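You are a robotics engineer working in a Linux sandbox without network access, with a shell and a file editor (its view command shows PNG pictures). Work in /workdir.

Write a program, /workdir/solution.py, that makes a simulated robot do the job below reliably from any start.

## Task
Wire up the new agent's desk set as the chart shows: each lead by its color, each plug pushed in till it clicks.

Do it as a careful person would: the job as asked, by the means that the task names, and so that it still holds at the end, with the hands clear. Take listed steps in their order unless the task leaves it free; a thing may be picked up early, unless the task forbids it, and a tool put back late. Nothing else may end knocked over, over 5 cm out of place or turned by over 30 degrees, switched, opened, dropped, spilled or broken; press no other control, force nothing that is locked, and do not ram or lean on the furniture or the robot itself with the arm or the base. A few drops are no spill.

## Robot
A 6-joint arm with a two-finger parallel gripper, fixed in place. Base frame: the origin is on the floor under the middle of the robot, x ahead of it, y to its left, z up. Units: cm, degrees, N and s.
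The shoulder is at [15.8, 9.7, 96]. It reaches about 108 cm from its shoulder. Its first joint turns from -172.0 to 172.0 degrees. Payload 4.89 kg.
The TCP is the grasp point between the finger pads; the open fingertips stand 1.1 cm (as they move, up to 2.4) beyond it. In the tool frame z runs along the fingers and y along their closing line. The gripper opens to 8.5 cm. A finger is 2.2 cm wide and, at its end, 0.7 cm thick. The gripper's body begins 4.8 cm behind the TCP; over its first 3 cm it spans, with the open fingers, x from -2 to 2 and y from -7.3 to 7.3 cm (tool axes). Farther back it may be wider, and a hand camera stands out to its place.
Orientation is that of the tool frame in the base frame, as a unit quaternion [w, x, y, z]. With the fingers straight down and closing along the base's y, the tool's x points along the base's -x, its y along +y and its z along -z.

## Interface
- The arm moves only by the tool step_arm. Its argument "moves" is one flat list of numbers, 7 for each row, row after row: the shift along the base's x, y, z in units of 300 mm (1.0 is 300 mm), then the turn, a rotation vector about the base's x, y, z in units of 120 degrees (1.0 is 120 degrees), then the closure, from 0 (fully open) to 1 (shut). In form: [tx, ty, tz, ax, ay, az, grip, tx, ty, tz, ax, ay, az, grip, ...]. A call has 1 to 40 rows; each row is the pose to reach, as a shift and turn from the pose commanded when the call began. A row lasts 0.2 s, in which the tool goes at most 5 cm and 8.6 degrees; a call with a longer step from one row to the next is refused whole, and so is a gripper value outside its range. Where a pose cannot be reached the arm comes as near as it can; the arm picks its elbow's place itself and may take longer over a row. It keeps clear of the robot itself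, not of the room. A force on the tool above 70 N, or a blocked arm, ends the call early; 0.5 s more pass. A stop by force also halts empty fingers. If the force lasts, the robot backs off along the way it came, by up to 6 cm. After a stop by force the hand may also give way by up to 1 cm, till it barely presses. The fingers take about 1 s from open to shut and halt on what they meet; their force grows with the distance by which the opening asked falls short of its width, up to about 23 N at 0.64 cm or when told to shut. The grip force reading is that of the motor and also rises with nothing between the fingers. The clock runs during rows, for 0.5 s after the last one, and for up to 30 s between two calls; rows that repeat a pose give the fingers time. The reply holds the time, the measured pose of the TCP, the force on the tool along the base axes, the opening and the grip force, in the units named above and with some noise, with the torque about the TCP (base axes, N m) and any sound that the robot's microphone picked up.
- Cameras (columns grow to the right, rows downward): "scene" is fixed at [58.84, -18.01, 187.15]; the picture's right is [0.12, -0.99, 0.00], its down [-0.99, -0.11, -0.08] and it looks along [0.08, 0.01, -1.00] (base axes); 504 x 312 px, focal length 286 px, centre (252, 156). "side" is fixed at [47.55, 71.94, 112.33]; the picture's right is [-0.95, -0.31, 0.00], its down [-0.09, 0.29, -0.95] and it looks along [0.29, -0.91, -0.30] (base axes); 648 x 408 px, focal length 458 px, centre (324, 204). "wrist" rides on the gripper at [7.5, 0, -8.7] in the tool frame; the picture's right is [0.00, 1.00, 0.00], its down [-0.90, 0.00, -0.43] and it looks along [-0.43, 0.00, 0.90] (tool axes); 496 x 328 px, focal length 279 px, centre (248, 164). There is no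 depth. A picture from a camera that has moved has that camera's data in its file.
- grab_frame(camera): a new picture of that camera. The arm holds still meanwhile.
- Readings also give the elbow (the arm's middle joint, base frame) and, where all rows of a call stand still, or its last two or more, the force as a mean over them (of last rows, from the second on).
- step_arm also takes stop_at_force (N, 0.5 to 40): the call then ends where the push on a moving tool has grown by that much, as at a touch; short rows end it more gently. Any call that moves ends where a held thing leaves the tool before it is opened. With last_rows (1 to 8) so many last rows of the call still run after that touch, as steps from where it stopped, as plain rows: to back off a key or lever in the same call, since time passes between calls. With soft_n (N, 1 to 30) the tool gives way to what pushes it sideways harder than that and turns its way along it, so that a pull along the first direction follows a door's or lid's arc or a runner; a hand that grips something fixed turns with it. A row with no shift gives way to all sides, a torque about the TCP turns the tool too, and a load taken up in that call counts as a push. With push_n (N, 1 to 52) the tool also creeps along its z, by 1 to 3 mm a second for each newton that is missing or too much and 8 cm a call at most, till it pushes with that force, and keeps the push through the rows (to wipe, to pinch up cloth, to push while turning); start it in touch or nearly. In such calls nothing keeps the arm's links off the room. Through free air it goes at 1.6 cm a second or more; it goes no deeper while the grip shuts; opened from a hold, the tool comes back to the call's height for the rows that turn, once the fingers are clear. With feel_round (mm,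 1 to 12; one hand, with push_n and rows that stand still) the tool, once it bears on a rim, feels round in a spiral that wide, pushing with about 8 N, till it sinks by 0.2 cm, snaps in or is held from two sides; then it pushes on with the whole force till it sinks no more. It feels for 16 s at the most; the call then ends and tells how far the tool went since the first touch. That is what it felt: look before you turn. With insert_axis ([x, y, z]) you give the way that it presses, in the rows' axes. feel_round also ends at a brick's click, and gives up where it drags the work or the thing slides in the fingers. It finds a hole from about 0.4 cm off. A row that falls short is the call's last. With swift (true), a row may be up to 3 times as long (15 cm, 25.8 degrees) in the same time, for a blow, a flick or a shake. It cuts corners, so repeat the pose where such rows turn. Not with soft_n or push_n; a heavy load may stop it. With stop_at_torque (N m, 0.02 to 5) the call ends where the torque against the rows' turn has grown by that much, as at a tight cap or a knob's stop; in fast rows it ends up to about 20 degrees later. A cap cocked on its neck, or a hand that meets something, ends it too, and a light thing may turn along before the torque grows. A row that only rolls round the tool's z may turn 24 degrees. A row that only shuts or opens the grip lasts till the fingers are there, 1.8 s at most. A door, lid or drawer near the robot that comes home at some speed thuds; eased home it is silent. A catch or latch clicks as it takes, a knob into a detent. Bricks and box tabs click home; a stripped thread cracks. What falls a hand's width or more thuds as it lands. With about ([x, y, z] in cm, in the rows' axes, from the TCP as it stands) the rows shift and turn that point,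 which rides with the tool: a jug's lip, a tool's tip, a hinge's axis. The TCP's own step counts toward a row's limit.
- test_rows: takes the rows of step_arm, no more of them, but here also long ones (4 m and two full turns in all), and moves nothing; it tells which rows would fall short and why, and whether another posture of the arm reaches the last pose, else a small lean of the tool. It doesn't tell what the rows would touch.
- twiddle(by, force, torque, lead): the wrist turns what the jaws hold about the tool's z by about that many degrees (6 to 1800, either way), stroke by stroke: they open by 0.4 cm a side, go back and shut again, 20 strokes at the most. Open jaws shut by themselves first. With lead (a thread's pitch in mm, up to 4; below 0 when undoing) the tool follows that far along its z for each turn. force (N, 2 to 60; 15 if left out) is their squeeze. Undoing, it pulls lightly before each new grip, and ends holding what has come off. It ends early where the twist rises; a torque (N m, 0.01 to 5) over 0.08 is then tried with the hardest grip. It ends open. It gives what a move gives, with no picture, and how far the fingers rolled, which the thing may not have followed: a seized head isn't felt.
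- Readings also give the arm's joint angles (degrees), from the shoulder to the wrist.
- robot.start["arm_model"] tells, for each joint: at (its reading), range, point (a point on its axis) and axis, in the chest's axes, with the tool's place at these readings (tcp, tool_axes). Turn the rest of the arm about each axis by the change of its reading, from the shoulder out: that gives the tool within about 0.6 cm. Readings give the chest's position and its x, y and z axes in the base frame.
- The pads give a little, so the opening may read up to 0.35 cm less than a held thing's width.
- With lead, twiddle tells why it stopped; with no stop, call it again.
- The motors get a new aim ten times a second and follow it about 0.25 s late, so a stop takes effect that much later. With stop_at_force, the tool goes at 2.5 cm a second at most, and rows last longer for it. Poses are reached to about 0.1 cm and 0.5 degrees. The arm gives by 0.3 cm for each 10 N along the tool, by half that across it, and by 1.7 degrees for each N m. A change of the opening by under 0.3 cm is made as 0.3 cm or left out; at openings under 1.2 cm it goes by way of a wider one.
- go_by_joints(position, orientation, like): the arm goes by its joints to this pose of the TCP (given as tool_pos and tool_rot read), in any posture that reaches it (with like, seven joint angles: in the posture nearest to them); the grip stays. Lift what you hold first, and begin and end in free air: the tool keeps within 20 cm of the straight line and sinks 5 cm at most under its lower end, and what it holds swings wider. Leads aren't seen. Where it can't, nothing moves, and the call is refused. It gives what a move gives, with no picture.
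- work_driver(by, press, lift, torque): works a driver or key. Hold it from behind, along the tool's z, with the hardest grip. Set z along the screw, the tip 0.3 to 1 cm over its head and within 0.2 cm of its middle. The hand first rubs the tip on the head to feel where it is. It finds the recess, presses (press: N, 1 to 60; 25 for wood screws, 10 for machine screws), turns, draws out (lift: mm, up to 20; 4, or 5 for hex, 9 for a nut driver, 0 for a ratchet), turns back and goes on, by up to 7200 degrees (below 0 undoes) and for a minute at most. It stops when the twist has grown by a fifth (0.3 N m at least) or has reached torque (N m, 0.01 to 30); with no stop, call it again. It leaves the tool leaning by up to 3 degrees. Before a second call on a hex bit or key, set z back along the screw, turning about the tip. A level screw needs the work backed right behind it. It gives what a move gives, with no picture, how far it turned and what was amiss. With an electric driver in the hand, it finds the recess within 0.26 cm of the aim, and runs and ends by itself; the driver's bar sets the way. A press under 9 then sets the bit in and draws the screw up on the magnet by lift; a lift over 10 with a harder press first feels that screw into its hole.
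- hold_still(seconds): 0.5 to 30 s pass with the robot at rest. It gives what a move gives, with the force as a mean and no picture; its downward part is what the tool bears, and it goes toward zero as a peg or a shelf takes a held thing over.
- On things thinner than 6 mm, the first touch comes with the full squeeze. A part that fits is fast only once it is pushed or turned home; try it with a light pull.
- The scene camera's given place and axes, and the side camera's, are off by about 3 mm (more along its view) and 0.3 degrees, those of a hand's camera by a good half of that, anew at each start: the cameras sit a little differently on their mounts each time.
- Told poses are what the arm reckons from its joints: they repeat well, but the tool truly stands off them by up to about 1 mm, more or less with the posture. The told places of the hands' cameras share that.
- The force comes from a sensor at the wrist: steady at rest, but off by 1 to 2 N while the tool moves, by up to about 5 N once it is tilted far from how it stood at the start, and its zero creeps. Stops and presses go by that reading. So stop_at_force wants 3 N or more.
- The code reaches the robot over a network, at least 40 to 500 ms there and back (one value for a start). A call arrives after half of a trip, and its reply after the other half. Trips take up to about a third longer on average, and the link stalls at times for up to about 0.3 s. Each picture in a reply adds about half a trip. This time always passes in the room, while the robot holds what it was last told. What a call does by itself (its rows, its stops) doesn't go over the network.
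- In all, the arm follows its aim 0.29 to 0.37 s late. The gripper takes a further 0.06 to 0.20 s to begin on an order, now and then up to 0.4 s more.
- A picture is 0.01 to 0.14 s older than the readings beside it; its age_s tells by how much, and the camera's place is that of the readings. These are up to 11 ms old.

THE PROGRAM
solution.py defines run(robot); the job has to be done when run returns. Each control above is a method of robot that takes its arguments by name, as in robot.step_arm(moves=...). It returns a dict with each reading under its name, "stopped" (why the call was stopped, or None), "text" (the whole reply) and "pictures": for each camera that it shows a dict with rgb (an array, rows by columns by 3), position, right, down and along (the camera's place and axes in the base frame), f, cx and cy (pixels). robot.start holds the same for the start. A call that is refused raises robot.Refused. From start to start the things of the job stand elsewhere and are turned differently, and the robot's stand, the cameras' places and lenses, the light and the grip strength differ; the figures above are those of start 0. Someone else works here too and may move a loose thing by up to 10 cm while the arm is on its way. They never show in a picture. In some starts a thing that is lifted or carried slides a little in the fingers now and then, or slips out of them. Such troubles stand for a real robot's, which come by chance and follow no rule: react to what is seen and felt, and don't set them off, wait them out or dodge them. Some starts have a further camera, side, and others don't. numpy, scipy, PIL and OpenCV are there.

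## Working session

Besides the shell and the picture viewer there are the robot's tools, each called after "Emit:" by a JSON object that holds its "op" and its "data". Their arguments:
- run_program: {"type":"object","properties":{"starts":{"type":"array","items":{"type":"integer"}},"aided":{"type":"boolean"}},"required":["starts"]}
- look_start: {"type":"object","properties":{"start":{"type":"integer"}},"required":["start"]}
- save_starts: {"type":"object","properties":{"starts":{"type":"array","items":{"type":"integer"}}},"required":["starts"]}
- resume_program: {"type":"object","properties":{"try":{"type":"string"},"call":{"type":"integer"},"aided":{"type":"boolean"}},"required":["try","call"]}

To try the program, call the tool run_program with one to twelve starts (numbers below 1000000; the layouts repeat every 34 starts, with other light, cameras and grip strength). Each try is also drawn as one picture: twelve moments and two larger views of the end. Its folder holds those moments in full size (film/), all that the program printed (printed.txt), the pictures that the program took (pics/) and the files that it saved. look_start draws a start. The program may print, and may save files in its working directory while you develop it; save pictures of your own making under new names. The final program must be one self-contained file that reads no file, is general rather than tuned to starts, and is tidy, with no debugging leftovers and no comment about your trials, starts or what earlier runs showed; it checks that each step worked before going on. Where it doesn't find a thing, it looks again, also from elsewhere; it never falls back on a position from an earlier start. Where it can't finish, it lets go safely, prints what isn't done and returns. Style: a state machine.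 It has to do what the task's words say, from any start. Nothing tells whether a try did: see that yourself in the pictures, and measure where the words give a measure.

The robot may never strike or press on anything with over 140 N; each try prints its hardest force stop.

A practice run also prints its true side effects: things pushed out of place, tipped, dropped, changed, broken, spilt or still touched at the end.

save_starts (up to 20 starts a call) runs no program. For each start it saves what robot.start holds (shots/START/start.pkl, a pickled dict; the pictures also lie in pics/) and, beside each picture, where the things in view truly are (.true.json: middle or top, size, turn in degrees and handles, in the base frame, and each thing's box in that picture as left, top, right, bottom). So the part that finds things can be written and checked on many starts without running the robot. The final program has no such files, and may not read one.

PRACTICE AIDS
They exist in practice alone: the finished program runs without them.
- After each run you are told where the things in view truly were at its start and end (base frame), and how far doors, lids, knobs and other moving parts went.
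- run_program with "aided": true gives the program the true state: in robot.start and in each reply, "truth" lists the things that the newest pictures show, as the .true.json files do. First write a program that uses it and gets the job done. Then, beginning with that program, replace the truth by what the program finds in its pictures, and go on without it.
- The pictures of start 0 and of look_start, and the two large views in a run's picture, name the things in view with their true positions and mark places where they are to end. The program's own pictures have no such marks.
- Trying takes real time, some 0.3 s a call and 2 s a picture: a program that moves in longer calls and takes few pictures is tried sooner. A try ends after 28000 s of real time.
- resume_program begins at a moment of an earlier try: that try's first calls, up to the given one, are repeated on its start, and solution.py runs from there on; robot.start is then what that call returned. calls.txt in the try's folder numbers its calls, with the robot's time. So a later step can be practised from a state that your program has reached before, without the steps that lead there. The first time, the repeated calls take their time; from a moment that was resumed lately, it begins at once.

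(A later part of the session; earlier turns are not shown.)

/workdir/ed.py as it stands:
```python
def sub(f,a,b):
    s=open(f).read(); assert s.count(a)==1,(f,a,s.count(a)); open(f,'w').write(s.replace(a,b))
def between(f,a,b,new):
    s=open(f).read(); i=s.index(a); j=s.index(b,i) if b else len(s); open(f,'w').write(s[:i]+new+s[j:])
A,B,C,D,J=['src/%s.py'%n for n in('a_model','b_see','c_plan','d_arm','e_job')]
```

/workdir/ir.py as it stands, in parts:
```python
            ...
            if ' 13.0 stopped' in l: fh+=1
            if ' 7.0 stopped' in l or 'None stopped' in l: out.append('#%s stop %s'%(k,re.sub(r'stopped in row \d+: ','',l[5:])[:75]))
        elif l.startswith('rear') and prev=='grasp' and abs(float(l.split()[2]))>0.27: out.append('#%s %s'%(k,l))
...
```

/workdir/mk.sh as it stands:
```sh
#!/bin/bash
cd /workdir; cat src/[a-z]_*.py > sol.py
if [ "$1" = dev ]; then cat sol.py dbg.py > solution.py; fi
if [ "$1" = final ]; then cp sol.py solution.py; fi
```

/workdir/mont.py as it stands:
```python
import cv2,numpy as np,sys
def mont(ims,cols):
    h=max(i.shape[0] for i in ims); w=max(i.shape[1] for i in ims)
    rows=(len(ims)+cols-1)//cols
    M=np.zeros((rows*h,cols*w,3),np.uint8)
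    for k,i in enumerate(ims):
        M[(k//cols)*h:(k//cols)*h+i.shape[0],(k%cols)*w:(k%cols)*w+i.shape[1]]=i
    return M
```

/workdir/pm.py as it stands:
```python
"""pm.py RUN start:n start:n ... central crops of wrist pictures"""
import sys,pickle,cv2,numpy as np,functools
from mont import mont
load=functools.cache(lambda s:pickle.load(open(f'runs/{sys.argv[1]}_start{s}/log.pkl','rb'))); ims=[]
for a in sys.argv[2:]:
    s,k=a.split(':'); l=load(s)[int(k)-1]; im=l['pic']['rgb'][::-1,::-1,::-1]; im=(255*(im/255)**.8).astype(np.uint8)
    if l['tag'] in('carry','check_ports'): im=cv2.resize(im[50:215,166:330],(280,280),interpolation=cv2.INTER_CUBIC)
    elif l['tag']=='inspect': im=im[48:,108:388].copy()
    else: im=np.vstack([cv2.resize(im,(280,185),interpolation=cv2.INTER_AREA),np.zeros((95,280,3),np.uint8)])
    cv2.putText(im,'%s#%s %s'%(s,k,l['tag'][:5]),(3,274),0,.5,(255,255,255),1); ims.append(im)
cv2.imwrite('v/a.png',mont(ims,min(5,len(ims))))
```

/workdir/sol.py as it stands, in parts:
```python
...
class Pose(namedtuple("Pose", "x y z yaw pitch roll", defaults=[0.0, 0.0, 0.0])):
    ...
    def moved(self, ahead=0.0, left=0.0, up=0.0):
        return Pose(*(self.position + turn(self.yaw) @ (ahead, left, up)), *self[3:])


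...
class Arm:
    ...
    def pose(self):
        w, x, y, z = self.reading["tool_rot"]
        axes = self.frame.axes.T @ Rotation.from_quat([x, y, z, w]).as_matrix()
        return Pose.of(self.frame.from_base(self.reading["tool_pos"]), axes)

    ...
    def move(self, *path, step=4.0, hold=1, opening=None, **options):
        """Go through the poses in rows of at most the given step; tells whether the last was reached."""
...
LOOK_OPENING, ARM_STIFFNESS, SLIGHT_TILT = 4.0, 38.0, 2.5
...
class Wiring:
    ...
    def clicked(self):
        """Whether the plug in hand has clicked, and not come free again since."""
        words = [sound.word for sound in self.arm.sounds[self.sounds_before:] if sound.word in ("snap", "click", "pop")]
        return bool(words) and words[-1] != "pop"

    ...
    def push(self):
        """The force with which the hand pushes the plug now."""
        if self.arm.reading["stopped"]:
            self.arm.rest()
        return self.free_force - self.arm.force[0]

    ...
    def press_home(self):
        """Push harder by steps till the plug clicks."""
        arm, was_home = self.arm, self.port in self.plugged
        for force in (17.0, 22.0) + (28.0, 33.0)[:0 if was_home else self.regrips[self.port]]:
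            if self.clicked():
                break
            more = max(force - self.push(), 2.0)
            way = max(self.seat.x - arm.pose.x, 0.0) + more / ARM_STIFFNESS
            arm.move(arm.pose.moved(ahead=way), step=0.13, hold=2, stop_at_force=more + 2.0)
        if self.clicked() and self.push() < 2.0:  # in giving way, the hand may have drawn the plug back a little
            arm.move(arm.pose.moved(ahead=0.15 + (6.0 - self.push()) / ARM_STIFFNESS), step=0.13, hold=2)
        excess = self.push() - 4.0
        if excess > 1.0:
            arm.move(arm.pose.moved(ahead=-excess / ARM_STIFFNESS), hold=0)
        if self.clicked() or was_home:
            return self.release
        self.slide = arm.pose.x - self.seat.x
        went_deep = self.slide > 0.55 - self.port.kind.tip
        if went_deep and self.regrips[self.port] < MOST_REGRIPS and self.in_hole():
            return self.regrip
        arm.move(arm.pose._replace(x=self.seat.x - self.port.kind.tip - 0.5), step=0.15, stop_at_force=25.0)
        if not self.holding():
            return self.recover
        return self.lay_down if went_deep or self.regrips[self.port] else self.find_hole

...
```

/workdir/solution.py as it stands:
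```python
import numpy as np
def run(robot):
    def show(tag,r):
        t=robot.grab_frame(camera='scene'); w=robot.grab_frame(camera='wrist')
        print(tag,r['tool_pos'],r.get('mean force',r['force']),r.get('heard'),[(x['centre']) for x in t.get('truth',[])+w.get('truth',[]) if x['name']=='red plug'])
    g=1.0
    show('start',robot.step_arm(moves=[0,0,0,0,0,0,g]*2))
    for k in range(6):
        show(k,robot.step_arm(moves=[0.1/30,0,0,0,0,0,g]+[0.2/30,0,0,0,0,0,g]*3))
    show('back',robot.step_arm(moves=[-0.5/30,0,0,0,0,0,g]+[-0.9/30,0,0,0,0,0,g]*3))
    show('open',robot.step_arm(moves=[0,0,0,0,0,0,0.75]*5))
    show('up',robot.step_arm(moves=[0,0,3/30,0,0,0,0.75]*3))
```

```bash
cd /workdir && python - <<'EOF'
from ed import *
sub(J,'''        if self.clicked() and self.push() < 2.0:  # in giving way, the hand may have drawn the plug back a little
            arm.move(arm.pose.moved(ahead=0.15 + (6.0 - self.push()) / ARM_STIFFNESS), step=0.13, hold=2)
''','''        if self.clicked() and self.push() < 8.0:  # in giving way, the hand may have drawn the plug back a little
            arm.move(arm.pose.moved(ahead=(24.0 - self.push()) / ARM_STIFFNESS), step=0.13, hold=2)
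''')
EOF
./mk.sh dev; sed -n '/#28 carry/,/#29 /p' runs/033_start625731/printed.txt | sed 's/the force on the tool changed by as much as was aske/FORCE/; s/stopped in //' | cut -c1-120; grep -A40 '#74 ' runs/033_start346884/printed.txt | grep 'inspect\|survey' | cut -c1-200 | head -8; python pm.py 033 625731:26 625731:28 346884:75 346884:78 346884:81
```

```text
169 #28 carry [0.2s] seat (-2.36 9.08 5.45 0.00 17.88) w 1.52
      call (-3.98 9.05 5.44) F (-1.30 0.80 -0.20) w 1.52 8.0  
      call (-3.24 9.10 5.30) F (-11.15 -0.14 -1.49) w 1.52 13.0  
174 #28 find_hole [0.0s] 
      call (-3.06 9.08 5.30) F (0.80 -0.40 -1.90) w 1.48 9.15080434627458 row 5: FORCE 
      call (-3.07 9.09 5.30) F (-0.20 -0.06 -3.85) w 1.48 None  
      call (-2.97 9.06 5.33) F (-2.70 0.70 -2.10) w 1.48 25.100740020480877 row 9: FORCE 
      call (-3.01 9.05 5.29) F (-3.23 1.75 -1.97) w 1.48 None  
      call (-3.00 9.06 5.31) F (-1.10 0.40 -2.40) w 1.48 4.0 row 3: FORCE 
      call (-3.02 9.06 5.28) F (-5.70 0.20 -2.30) w 1.48 None  
184 #28 press_home [0.0s] 
The plug in the phone PC port is not surely home; pressing it again.
      call (-3.02 9.06 5.29) F (-0.84 0.80 0.60) w 3.48 None  
      call (-3.08 8.99 5.06) F (-0.80 1.10 0.60) w 3.48 5.0  
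      call (-3.07 9.04 5.07) F (0.04 2.47 0.62) w 1.52 None  
      fingers 0.0 at z 2.41 -> z 2.42 w 1.52 F (0.04 2.47 0.62)
190 #28 regrip [0.0s] 
      call (-2.86 9.04 5.10) F (-1.50 1.10 0.40) w 1.48 19.838820169373914 row 9: FORCE 
      call (-2.86 9.03 5.10) F (-2.71 2.01 0.69) w 1.48 None  
      call (-2.73 9.05 5.15) F (-26.20 3.05 3.86) w 1.48 22.089217231578814 row 9: FORCE 
      call (-2.74 9.05 5.14) F (-1.48 0.62 2.78) w 1.48 None  
      call (-2.47 9.03 5.17) F (0.80 0.30 3.30) w 1.48 29.320413514263308 row 9: FORCE 
      call (-2.47 9.03 5.16) F (0.54 0.42 3.10) w 1.48 None  
      call (-2.47 9.04 5.17) F (-0.10 -0.60 0.90) w 1.48 4.0 row 5: FORCE 
      call (-2.47 9.03 5.17) F (-0.80 0.30 3.30) w 1.48 None  
204 #28 press_home [0.0s] 
The plug in the phone PC port is not surely home; pressing it again.
      call (-2.50 9.05 5.13) F (-0.83 0.26 0.28) w 3.48 None  
      call (-2.54 9.03 4.91) F (-0.70 0.80 0.60) w 3.48 5.0  
      call (-2.54 9.04 4.92) F (-0.64 0.59 0.54) w 1.52 None  
      fingers 0.0 at z 2.26 -> z 2.27 w 1.52 F (-0.64 0.59 0.54)
210 #28 regrip [0.0s] 
      call (-2.33 9.04 4.94) F (-10.31 0.37 1.88) w 1.52 19.060180779990436  snap
      call (-2.33 9.03 4.94) F (-8.00 2.29 1.60) w 1.48 None  
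213 #28 press_home [0.0s] 
217 #28 release [0.0s] 
238 #33 survey [2.9s] red(-6.3 21.6 25 f0.85) red(-3.7 16.2 24 f0.85) ora(-5.6 -20.0 -5 f0.84) ora(-5.0 -14.1 -5 f0.79) 
238 #33 choose [0.8s] red(-6.3 21.6 25 f0.85) -> recorder AUDIO then make_room
      call (-17.32 35.02 2.42) F (-0.70 0.20 0.70) w 0.0 4.0 row 7: FORCE 
260 #33 make_room [0.0s] gre(-7.1 27.3 -24 f0.85) gre(-4.7 32.8 -22 f0.82) end (-38.10 36.56) survey
281 #38 survey [3.0s] red(-3.7 16.2 24 f0.86) red(-6.3 21.6 25 f0.85) ora(-5.6 -20.0 -5 f0.83) ora(-5.0 -14.0 -5 f0.79) 
281 #38 choose [0.7s] red(-6.3 21.6 25 f0.85) -> recorder AUDIO then inspect
      TILT 0.3 lift 0.06 (-6.28 21.67) ['red(-6.2 21.7 25 f0.92)', 'red(-6.3 21.6 25 f0.87)'] None
289 #40 inspect [0.1s] red(-6.2 21.7 25 f0.92) -> recorder AUDIO grip (-7.01 21.33 2.76 25.13 18.00) cord=False open 2.3
      fingers 0.9 at z 0.15 -> z 0.17 w 1.08 F (-1.21 0.76 1.37)
      fingers 0.0 at z 0.17 -> z 0.17 w 1.08 F (-1.15 0.79 1.25)
300 #40 grasp [0.0s] tipz 0.17 w 1.08 
      rear y=41.9 0.12 0.00 fit 0.96
314 #41 carry [0.2s] seat (-2.36 42.06 5.61 0.00 18.18) w 1.08
      call (-4.27 42.08 5.58) F (-1.10 0.20 0.20) w 1.08 8.0  
      call (-3.05 42.07 5.51) F (-5.67 -0.48 -1.92) w 1.08 13.0  
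319 #41 find_hole [0.0s] 
      call (-2.62 42.08 5.53) F (1.00 0.70 -0.80) w 1.08 14.430587148607213 row 8: FORCE 
      call (-2.62 42.08 5.53) F (2.32 0.80 -1.95) w 1.08 None  
      call (-2.34 42.09 5.54) F (-18.58 -1.00 1.02) w 1.08 27.419482154655096  snap
      call (-2.36 42.09 5.52) F (-6.10 0.19 -1.50) w 1.08 None  
327 #41 press_home [0.0s] 
330 #41 release [0.0s] 
341 #44 survey [1.7s] red(-4.4 18.9 -47 f0.82) ora(-5.6 -20.0 -6 f0.84) ora(-5.0 -14.0 -5 f0.78) gre(-21.0 37.1 -8 f0.86
341 #44 choose [0.6s] red(-4.4 18.9 -47 f0.82) -> headset amp REC then inspect
      TILT -0.0 lift 0.02 (-4.47 18.87) ['red(-4.5 18.9 -49 f0.90)', 'red(-4.4 18.8 -49 f0.87)'] None
351 #46 inspect [0.1s] red(-4.5 18.9 -49 f0.90) -> headset amp REC grip (-5.02 19.50 2.76 -48.78 18.00) cord=False open 
      fingers 0.9 at z 0.08 -> z 0.09 w 1.12 F (-0.71 0.23 0.00)
      fingers 0.0 at z 0.09 -> z 0.09 w 1.12 F (-0.68 0.31 -0.19)
362 #46 grasp [0.0s] tipz 0.09 w 1.12 
      rear y=34.2 0.04 0.00 fit 0.95
374 #47 carry [0.2s] seat (-2.32 34.24 5.53 0.00 17.91) w 1.08
      call (-4.16 34.23 5.45) F (-1.50 -0.00 0.40) w 1.08 8.0  
      call (-4.16 34.25 5.55) F (-1.30 0.50 0.20) w 1.08 8.0  
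      call (-2.98 34.25 5.51) F (-4.60 2.17 -2.47) w 1.08 13.0  
380 #47 find_hole [0.0s] 
      call (-2.24 34.26 5.53) F (-12.74 1.54 -1.51) w 1.08 15.698563414879384  snap
      call (-2.25 34.27 5.52) F (-7.00 0.69 -2.50) w 1.08 None  
384 #47 press_home [0.0s] 
387 #47 release [0.0s] 
397 #50 survey [1.5s] ora(-5.6 -20.0 -4 f0.84) ora(-5.0 -14.1 -4 f0.78) gre(-21.0 37.1 -8 f0.87) gre(-22.3 31.5 -10 f0.8
397 #50 choose [0.5s] gre(-22.3 31.5 -10 f0.86) -> phone AMP then inspect
      TILT -0.9 lift -0.03 (-22.23 31.54) ['gre(-22.3 31.5 -9 f0.93)', 'gre(-22.3 31.6 -8 f0.86)'] None
408 #52 inspect [0.1s] gre(-22.3 31.5 -9 f0.93) -> phone AMP grip (-23.09 31.67 2.76 -9.01 18.00) cord=False open 2.3 co
      fingers 0.9 at z 0.05 -> z 0.05 w 1.12 F (-1.50 0.40 0.62)
      fingers 0.0 at z 0.05 -> z 0.05 w 1.12 F (-1.50 0.41 0.59)
419 #52 grasp [0.0s] tipz 0.05 w 1.12 
      rear y=21.0 0.00 0.00 fit 0.97
432 #53 carry [0.2s] seat (-2.33 21.03 5.49 0.00 18.02) w 1.08
      call (-4.13 21.08 5.50) F (-1.60 0.10 -0.20) w 1.08 8.0  
      call (-2.99 21.09 5.46) F (-4.58 0.22 0.38) w 1.08 13.0  
437 #53 find_hole [0.0s] 
      call (-2.27 21.08 5.47) F (-14.00 -0.17 1.76) w 1.08 16.019897788914594  snap
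      call (-2.27 21.08 5.46) F (-8.40 0.09 0.60) w 1.08 None  
441 #53 press_home [0.0s] 
445 #53 release [0.0s] 
455 #56 survey [1.6s] ora(-5.6 -20.0 -4 f0.83) ora(-5.0 -14.1 -4 f0.79) gre(-21.0 37.2 -5 f0.89) blu(-15.9 0.3 -11 f0.87
455 #56 choose [0.5s] gre(-21.0 37.2 -5 f0.89) -> headset amp PHONE then inspect
      TILT 2.0 lift 0.13 (-21.00 37.25) ['gre(-20.9 37.2 -5 f0.93)', 'gre(-20.9 37.2 -7 f0.88)'] None
466 #58 inspect [0.1s] gre(-20.9 37.2 -5 f0.93) -> headset amp PHONE grip (-21.75 37.32 2.76 -5.40 18.00) cord=False ope
      fingers 0.9 at z 0.10 -> z 0.11 w 1.08 F (-1.51 0.45 0.58)
      fingers 0.0 at z 0.11 -> z 0.11 w 1.08 F (-1.51 0.43 0.58)
477 #58 grasp [0.0s] tipz 0.11 w 1.08 
      rear y=28.9 0.08 0.00 fit 0.96
490 #59 carry [0.2s] seat (-2.33 28.83 5.55 0.00 17.84) w 1.08
      call (-4.16 28.79 5.55) F (-1.90 0.30 -0.10) w 1.08 8.0  
      call (-3.03 28.86 5.48) F (-3.67 1.93 -1.59) w 1.08 13.0  
495 #59 find_hole [0.0s] 
      call (-2.28 28.86 5.53) F (-15.21 1.34 0.05) w 1.08 17.228597286337113  snap
      call (-2.29 28.86 5.52) F (-8.30 1.59 -1.00) w 1.08 None  
499 #59 press_home [0.0s] 
503 #59 release [0.0s] 
510 #61 survey [1.1s] ora(-5.6 -20.0 -5 f0.84) ora(-5.0 -14.1 -5 f0.79) blu(-15.8 0.3 -11 f0.86) blu(-20.7 -9.0 -22 f0.8
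510 #61 choose [0.5s] ora(-5.6 -20.0 -5 f0.84) -> reader USB then make_room
      call (-20.52 -23.38 2.43) F (-0.70 -0.10 0.40) w 0.0 4.0 row 8: FORCE 
530 #61 make_room [0.0s] pur(-10.5 -31.3 -25 f0.88) pur(-8.0 -25.8 -24 f0.86) end (-38.09 -21.87) survey
536 #63 survey [1.1s] ora(-5.6 -20.0 -4 f0.83) ora(-5.0 -14.1 -5 f0.79) blu(-15.9 0.3 -11 f0.85) blu(-20.7 -9.0 -22 f0.8
536 #63 choose [0.4s] ora(-5.6 -20.0 -4 f0.83) -> reader USB then inspect
      TILT -0.2 lift 0.08 (-5.62 -19.94) ['ora(-5.6 -19.9 -6 f0.92)', 'ora(-5.6 -20.0 -6 f0.86)'] None
546 #65 inspect [0.1s] ora(-5.6 -19.9 -6 f0.92) -> reader USB grip (-6.40 -19.85 2.76 -6.40 18.00) cord=False open 2.9 c
      fingers 1.5 at z 0.15 -> z 0.15 w 1.67 F (-1.42 0.28 0.67)
      fingers 0.0 at z 0.15 -> z 0.15 w 1.67 F (-1.45 0.25 0.69)
556 #65 grasp [0.0s] tipz 0.15 w 1.67 
      rear y=-36.7 0.12 -0.04 fit 0.95
569 #66 carry [0.2s] seat (-2.35 -36.64 5.64 0.00 18.09) w 1.67
      call (-3.78 -36.63 5.66) F (-1.10 0.10 0.00) w 1.67 8.0  
      call (-2.78 -36.69 5.64) F (-10.98 1.43 0.27) w 1.67 13.0  
574 #66 find_hole [0.0s] 
      call (-2.26 -36.69 5.64) F (-14.64 2.86 1.93) w 1.67 9.118849971403364  snap
      call (-2.28 -36.68 5.63) F (-6.70 0.49 1.10) w 1.67 None  
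577 #66 press_home [0.0s] 
581 #66 release [0.0s] 
588 #68 survey [1.4s] ora(-5.7 -15.5 44 f0.84) blu(-15.8 0.3 -12 f0.88) blu(-20.6 -9.1 -21 f0.83) pur(-22.5 -27.8 -10 f0
588 #68 choose [0.4s] ora(-5.7 -15.5 44 f0.84) -> computer USB 2 then inspect
      TILT 0.4 lift 0.08 (-5.84 -15.41) ['ora(-5.8 -15.4 46 f0.90)', 'ora(-5.7 -15.4 46 f0.89)'] None
597 #70 inspect [0.1s] ora(-5.8 -15.4 46 f0.90) -> computer USB 2 grip (-6.38 -15.98 2.76 46.32 18.00) cord=False open 2
      fingers 1.5 at z 0.02 -> z 0.13 w 1.73 F (-1.40 0.05 0.92)
      fingers 0.0 at z 0.13 -> z 0.14 w 1.73 F (-1.40 -0.05 0.88)
608 #70 grasp [0.0s] tipz 0.14 w 1.73 
      rear y=-20.5 0.16 -0.04 fit 0.96
616 #71 carry [0.2s] seat (-2.37 -20.44 5.64 0.00 18.36) w 1.67
      call (-3.75 -20.37 5.69) F (-1.60 0.20 -0.10) w 1.67 8.0  
      call (-3.87 -20.46 5.59) F (-1.70 -0.00 -0.10) w 1.67 8.0  
      call (-2.81 -20.46 5.62) F (-12.83 2.37 2.44) w 1.67 13.0  
622 #71 find_hole [0.0s] 
      call (-2.32 -20.49 5.61) F (-16.43 3.95 2.86) w 1.67 7.867955033178376 row 7: FORCE snap
      call (-2.32 -20.49 5.61) F (-1.83 0.23 0.36) w 1.67 None  
      call (-2.31 -20.49 5.63) F (-10.40 1.46 1.41) w 1.67 None  
      call (-2.31 -20.49 5.63) F (-10.80 1.49 1.50) w 1.67 None  
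629 #71 press_home [0.0s] 
633 #71 release [0.0s] 
639 #73 survey [0.8s] blu(-15.8 0.3 -11 f0.89) blu(-20.6 -9.0 -21 f0.83) pur(-22.6 -27.8 -10 f0.86) pur(-20.1 -24.4 -22 
639 #73 choose [0.2s] pur(-20.1 -24.4 -22 f0.85) -> computer USB 1 then inspect
      TILT -0.3 lift 0.07 (-20.01 -24.42) ['pur(-20.0 -24.4 -21 f0.92)', 'pur(-20.0 -24.5 -21 f0.87)'] None
648 #75 inspect [0.1s] pur(-20.0 -24.4 -21 f0.92) -> computer USB 1 grip (-20.75 -24.13 2.76 -21.06 18.00) cord=False op
      fingers 1.5 at z 0.09 -> z 0.09 w 1.67 F (-0.73 -0.47 0.00)
      fingers 0.0 at z 0.09 -> z 0.09 w 1.67 F (-0.72 -0.46 0.03)
658 #75 grasp [0.0s] tipz 0.09 w 1.67 
      rear y=-14.5 -0.04 0.00 fit 0.97
671 #76 carry [0.2s] seat (-2.35 -14.49 5.58 0.00 17.96) w 1.67
      call (-3.71 -14.48 5.60) F (-1.60 -0.00 0.50) w 1.67 8.0  
      call (-2.71 -14.48 5.56) F (-10.25 2.52 0.78) w 1.67 13.0  
676 #76 find_hole [0.0s] 
      call (-2.18 -14.51 5.55) F (-10.77 0.81 0.68) w 1.67 10.347824969570503  snap
      call (-2.19 -14.51 5.54) F (-6.30 0.59 0.00) w 1.67 None  
680 #76 press_home [0.0s] 
684 #76 release [0.0s] 
690 #78 survey [0.8s] blu(-15.8 0.3 -11 f0.88) blu(-20.6 -9.1 -24 f0.84) pur(-20.8 -29.3 -85 f0.84)
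690 #78 choose [0.3s] pur(-20.8 -29.3 -85 f0.84) -> light USB then inspect
      TILT -1.0 lift 0.03 (-20.77 -29.38) ['pur(-20.8 -29.4 -86 f0.88)', 'pur(-20.8 -29.4 -85 f0.87)'] None
700 #80 inspect [0.1s] pur(-20.8 -29.4 -86 f0.88) -> light USB grip (-20.83 -28.56 2.76 -85.54 18.00) cord=False open 2.
      fingers 1.5 at z 0.04 -> z 0.04 w 1.73 F (-0.47 -0.38 -0.57)
      fingers 0.0 at z 0.04 -> z 0.04 w 1.73 F (-0.50 -0.39 -0.50)
710 #80 grasp [0.0s] tipz 0.04 w 1.73 
      rear y=-28.3 -0.08 -0.04 fit 0.97
722 #81 carry [0.2s] seat (-2.32 -28.26 5.53 0.00 17.83) w 1.73
      call (-3.64 -28.26 5.49) F (-2.00 -0.00 0.70) w 1.73 8.0  
      call (-2.76 -28.26 5.49) F (-11.70 2.74 2.59) w 1.73 13.0  
727 #81 find_hole [0.0s] 
      call (-2.14 -28.27 5.49) F (-12.48 4.21 1.84) w 1.67 9.297635946872575  snap
      call (-2.15 -28.27 5.48) F (-8.90 3.49 1.20) w 1.67 None  
731 #81 press_home [0.0s] 
734 #81 release [0.0s] 
738 #82 survey [0.3s] blu(-15.9 0.3 -11 f0.87) blu(-20.7 -9.0 -21 f0.83)
738 #82 choose [0.2s] blu(-15.9 0.3 -11 f0.87) -> phone NET then make_room
      call (-30.04 -0.47 2.43) F (-0.70 -0.00 0.40) w 0.0 4.0 row 7: FORCE 
754 #82 make_room [0.0s] blu(-15.9 0.3 -11 f0.87) blu(-20.7 -9.0 -21 f0.83) end (-38.13 0.72) survey
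756 #83 survey [0.3s] blu(-16.1 0.7 -15 f0.86) blu(-23.0 -8.4 -34 f0.86)
756 #83 choose [0.1s] blu(-16.1 0.7 -15 f0.86) -> phone NET then inspect
      TILT -1.1 lift 0.16 (-16.14 0.76) ['blu(-16.0 0.7 -15 f0.90)', 'blu(-16.0 0.6 -14 f0.90)'] None
765 #85 inspect [0.1s] blu(-16.0 0.7 -15 f0.90) -> phone NET grip (-16.65 0.89 2.76 -14.65 18.00) cord=False open 2.2 co
      fingers 1.3 at z 0.15 -> z 0.15 w 1.52 F (-0.91 0.06 0.08)
      fingers 0.0 at z 0.15 -> z 0.15 w 1.52 F (-0.87 0.06 0.04)
775 #85 grasp [0.0s] tipz 0.15 w 1.52 
      rear y=15.0 -0.04 0.00 fit 0.97
788 #86 carry [0.2s] seat (-2.14 15.00 5.49 0.00 17.84) w 1.48
      call (-3.82 14.98 5.53) F (-1.50 0.10 -0.20) w 1.48 8.0  
      call (-2.84 15.05 5.41) F (-6.84 0.65 -0.75) w 1.48 13.0  
793 #86 find_hole [0.0s] 
      call (-1.96 15.04 5.46) F (-12.30 1.12 0.23) w 1.48 13.6595198398822  snap
      call (-1.97 15.04 5.45) F (-8.60 1.49 -0.60) w 1.48 None  
797 #86 press_home [0.0s] 
800 #86 release [0.0s] 
803 #87 survey [0.3s] blu(-21.8 -7.5 -96 f0.87)
803 #87 choose [0.1s] blu(-21.8 -7.5 -96 f0.87) -> outlet DATA then inspect
      TILT 0.9 lift 0.08 (-21.82 -7.51) ['blu(-21.8 -7.6 -95 f0.89)', 'blu(-21.9 -7.5 -96 f0.90)'] None
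813 #89 inspect [0.1s] blu(-21.8 -7.6 -95 f0.89) -> outlet DATA grip (-21.75 -6.72 2.76 -95.38 18.00) cord=False open 2.
      fingers 1.3 at z 0.08 -> z 0.09 w 1.52 F (-0.16 -0.46 -0.29)
      fingers 0.0 at z 0.09 -> z 0.09 w 1.48 F (-0.19 -0.41 -0.28)
824 #89 grasp [0.0s] tipz 0.09 w 1.48 
      rear y=0.1 -0.08 -0.04 fit 0.96
836 #90 carry [0.2s] seat (-2.27 0.06 5.43 0.00 18.00) w 1.52
      call (-3.95 -0.01 5.42) F (-1.40 -0.20 -0.10) w 1.52 8.0  
      call (-3.95 0.14 5.43) F (-1.30 -0.30 -0.10) w 1.52 8.0  
      call (-4.02 0.06 5.43) F (-1.30 0.40 -0.10) w 1.52 8.0  
      call (-2.93 0.05 5.37) F (-7.71 1.05 -0.36) w 1.48 13.0  
844 #90 find_hole [0.0s] 
      call (-2.13 0.03 5.38) F (5.80 0.90 -2.70) w 1.48 12.589434140155792 row 9: FORCE snap
      call (-2.17 0.03 5.38) F (5.63 0.78 -2.32) w 1.48 None  
      call (-2.07 0.04 5.41) F (-8.07 1.29 -0.11) w 1.48 None  
      call (-2.07 0.04 5.41) F (-6.70 1.29 -0.40) w 1.48 None  
850 #90 press_home [0.0s] 
854 #90 release [0.0s] 
854 #90 survey [0.0s] 
      rear y=0.0 0.08 0.00 fit 0.96
      rear y=-8.5 0.08 0.04 fit 0.94
      rear y=-14.5 0.12 0.00 fit 0.96
      rear y=-20.5 0.16 -0.04 fit 0.95
      rear y=-28.3 0.12 0.00 fit 0.96
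      rear y=-36.7 0.16 0.00 fit 0.96
      rear y=9.0 -0.04 0.04 fit 0.93
      rear y=15.0 0.12 0.00 fit 0.95
      rear y=21.0 0.12 0.04 fit 0.94
      rear y=28.8 0.04 0.04 fit 0.95
      rear y=34.2 0.08 0.08 fit 0.94
      rear y=42.0 0.00 0.04 fit 0.96
881 #102 check_ports [2.3s] 
885 #102 park [0.0s] 
All twelve plugs have clicked home.
885 #102 report [0.0s] 
                                                                                                                        
SUMMARY t=885 plugged 12 {'make_room': 4, 'inspect': 12, 'grasp': 12, 'carry': 12, 'find_hole': 12, 'regrip': 2} []
817 #74 survey [0.3s] pur(-2.5 -33.4 -5 f0.86)
817 #74 choose [0.1s] pur(-2.5 -33.4 -5 f0.86) -> light USB then inspect
828 #76 inspect [0.0s] pur(-2.6 -33.4 -4 f0.93) -> light USB grip (-7.71 -32.98 2.60 -8.83 6.00) cord=True open 1.6 cost 5.6
861 #77 survey [0.3s] pur(-2.5 -33.5 -10 f0.85)
861 #77 choose [0.1s] pur(-2.5 -33.5 -10 f0.85) -> light USB then inspect
872 #79 inspect [0.0s] pur(-2.6 -33.6 -10 f0.93) -> light USB grip (-9.06 -32.26 2.60 -15.28 6.00) cord=True open 1.6 cost 4.9
904 #80 survey [0.3s] pur(-3.8 -33.6 -5 f0.85)
904 #80 choose [0.1s] pur(-3.8 -33.6 -5 f0.85) -> light USB then inspect
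```

View /workdir/v/a.png

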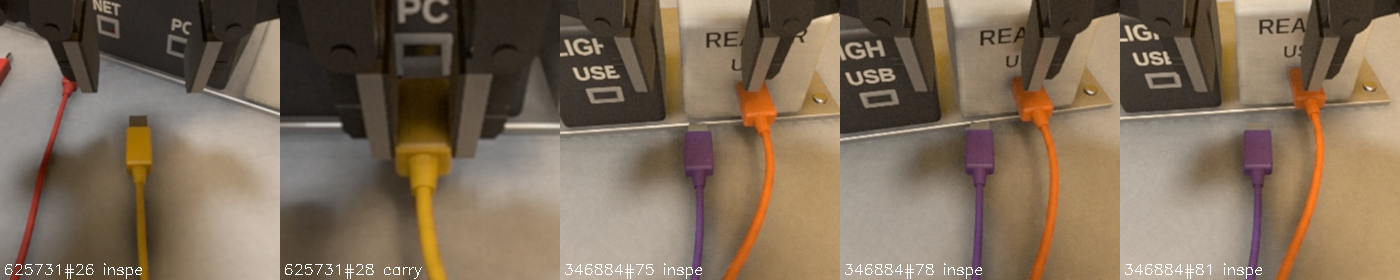

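```bash
cd /workdir && cat mk.sh && wc -l src/*.py && diff -r src src_033; ./mk.sh final && wc -l solution.py && awk 'length>120' solution.py | head; grep -nE '_LOG|pickle|open\(' solution.py | head
```

```text
#!/bin/bash
cd /workdir; cat src/[a-z]_*.py > sol.py
if [ "$1" = dev ]; then cat sol.py dbg.py > solution.py; fi
if [ "$1" = final ]; then cp sol.py solution.py; fi
  290 src/a_model.py
  368 src/b_see.py
  205 src/c_plan.py
   77 src/d_arm.py
  535 src/e_job.py
 1475 total
diff -r src/e_job.py src_033/e_job.py
432,433c432,433
<         if self.clicked() and self.push() < 8.0:  # in giving way, the hand may have drawn the plug back a little
<             arm.move(arm.pose.moved(ahead=(24.0 - self.push()) / ARM_STIFFNESS), step=0.13, hold=2)
---
>         if self.clicked() and self.push() < 2.0:  # in giving way, the hand may have drawn the plug back a little
>             arm.move(arm.pose.moved(ahead=0.15 + (6.0 - self.push()) / ARM_STIFFNESS), step=0.13, hold=2)
1475 solution.py
```

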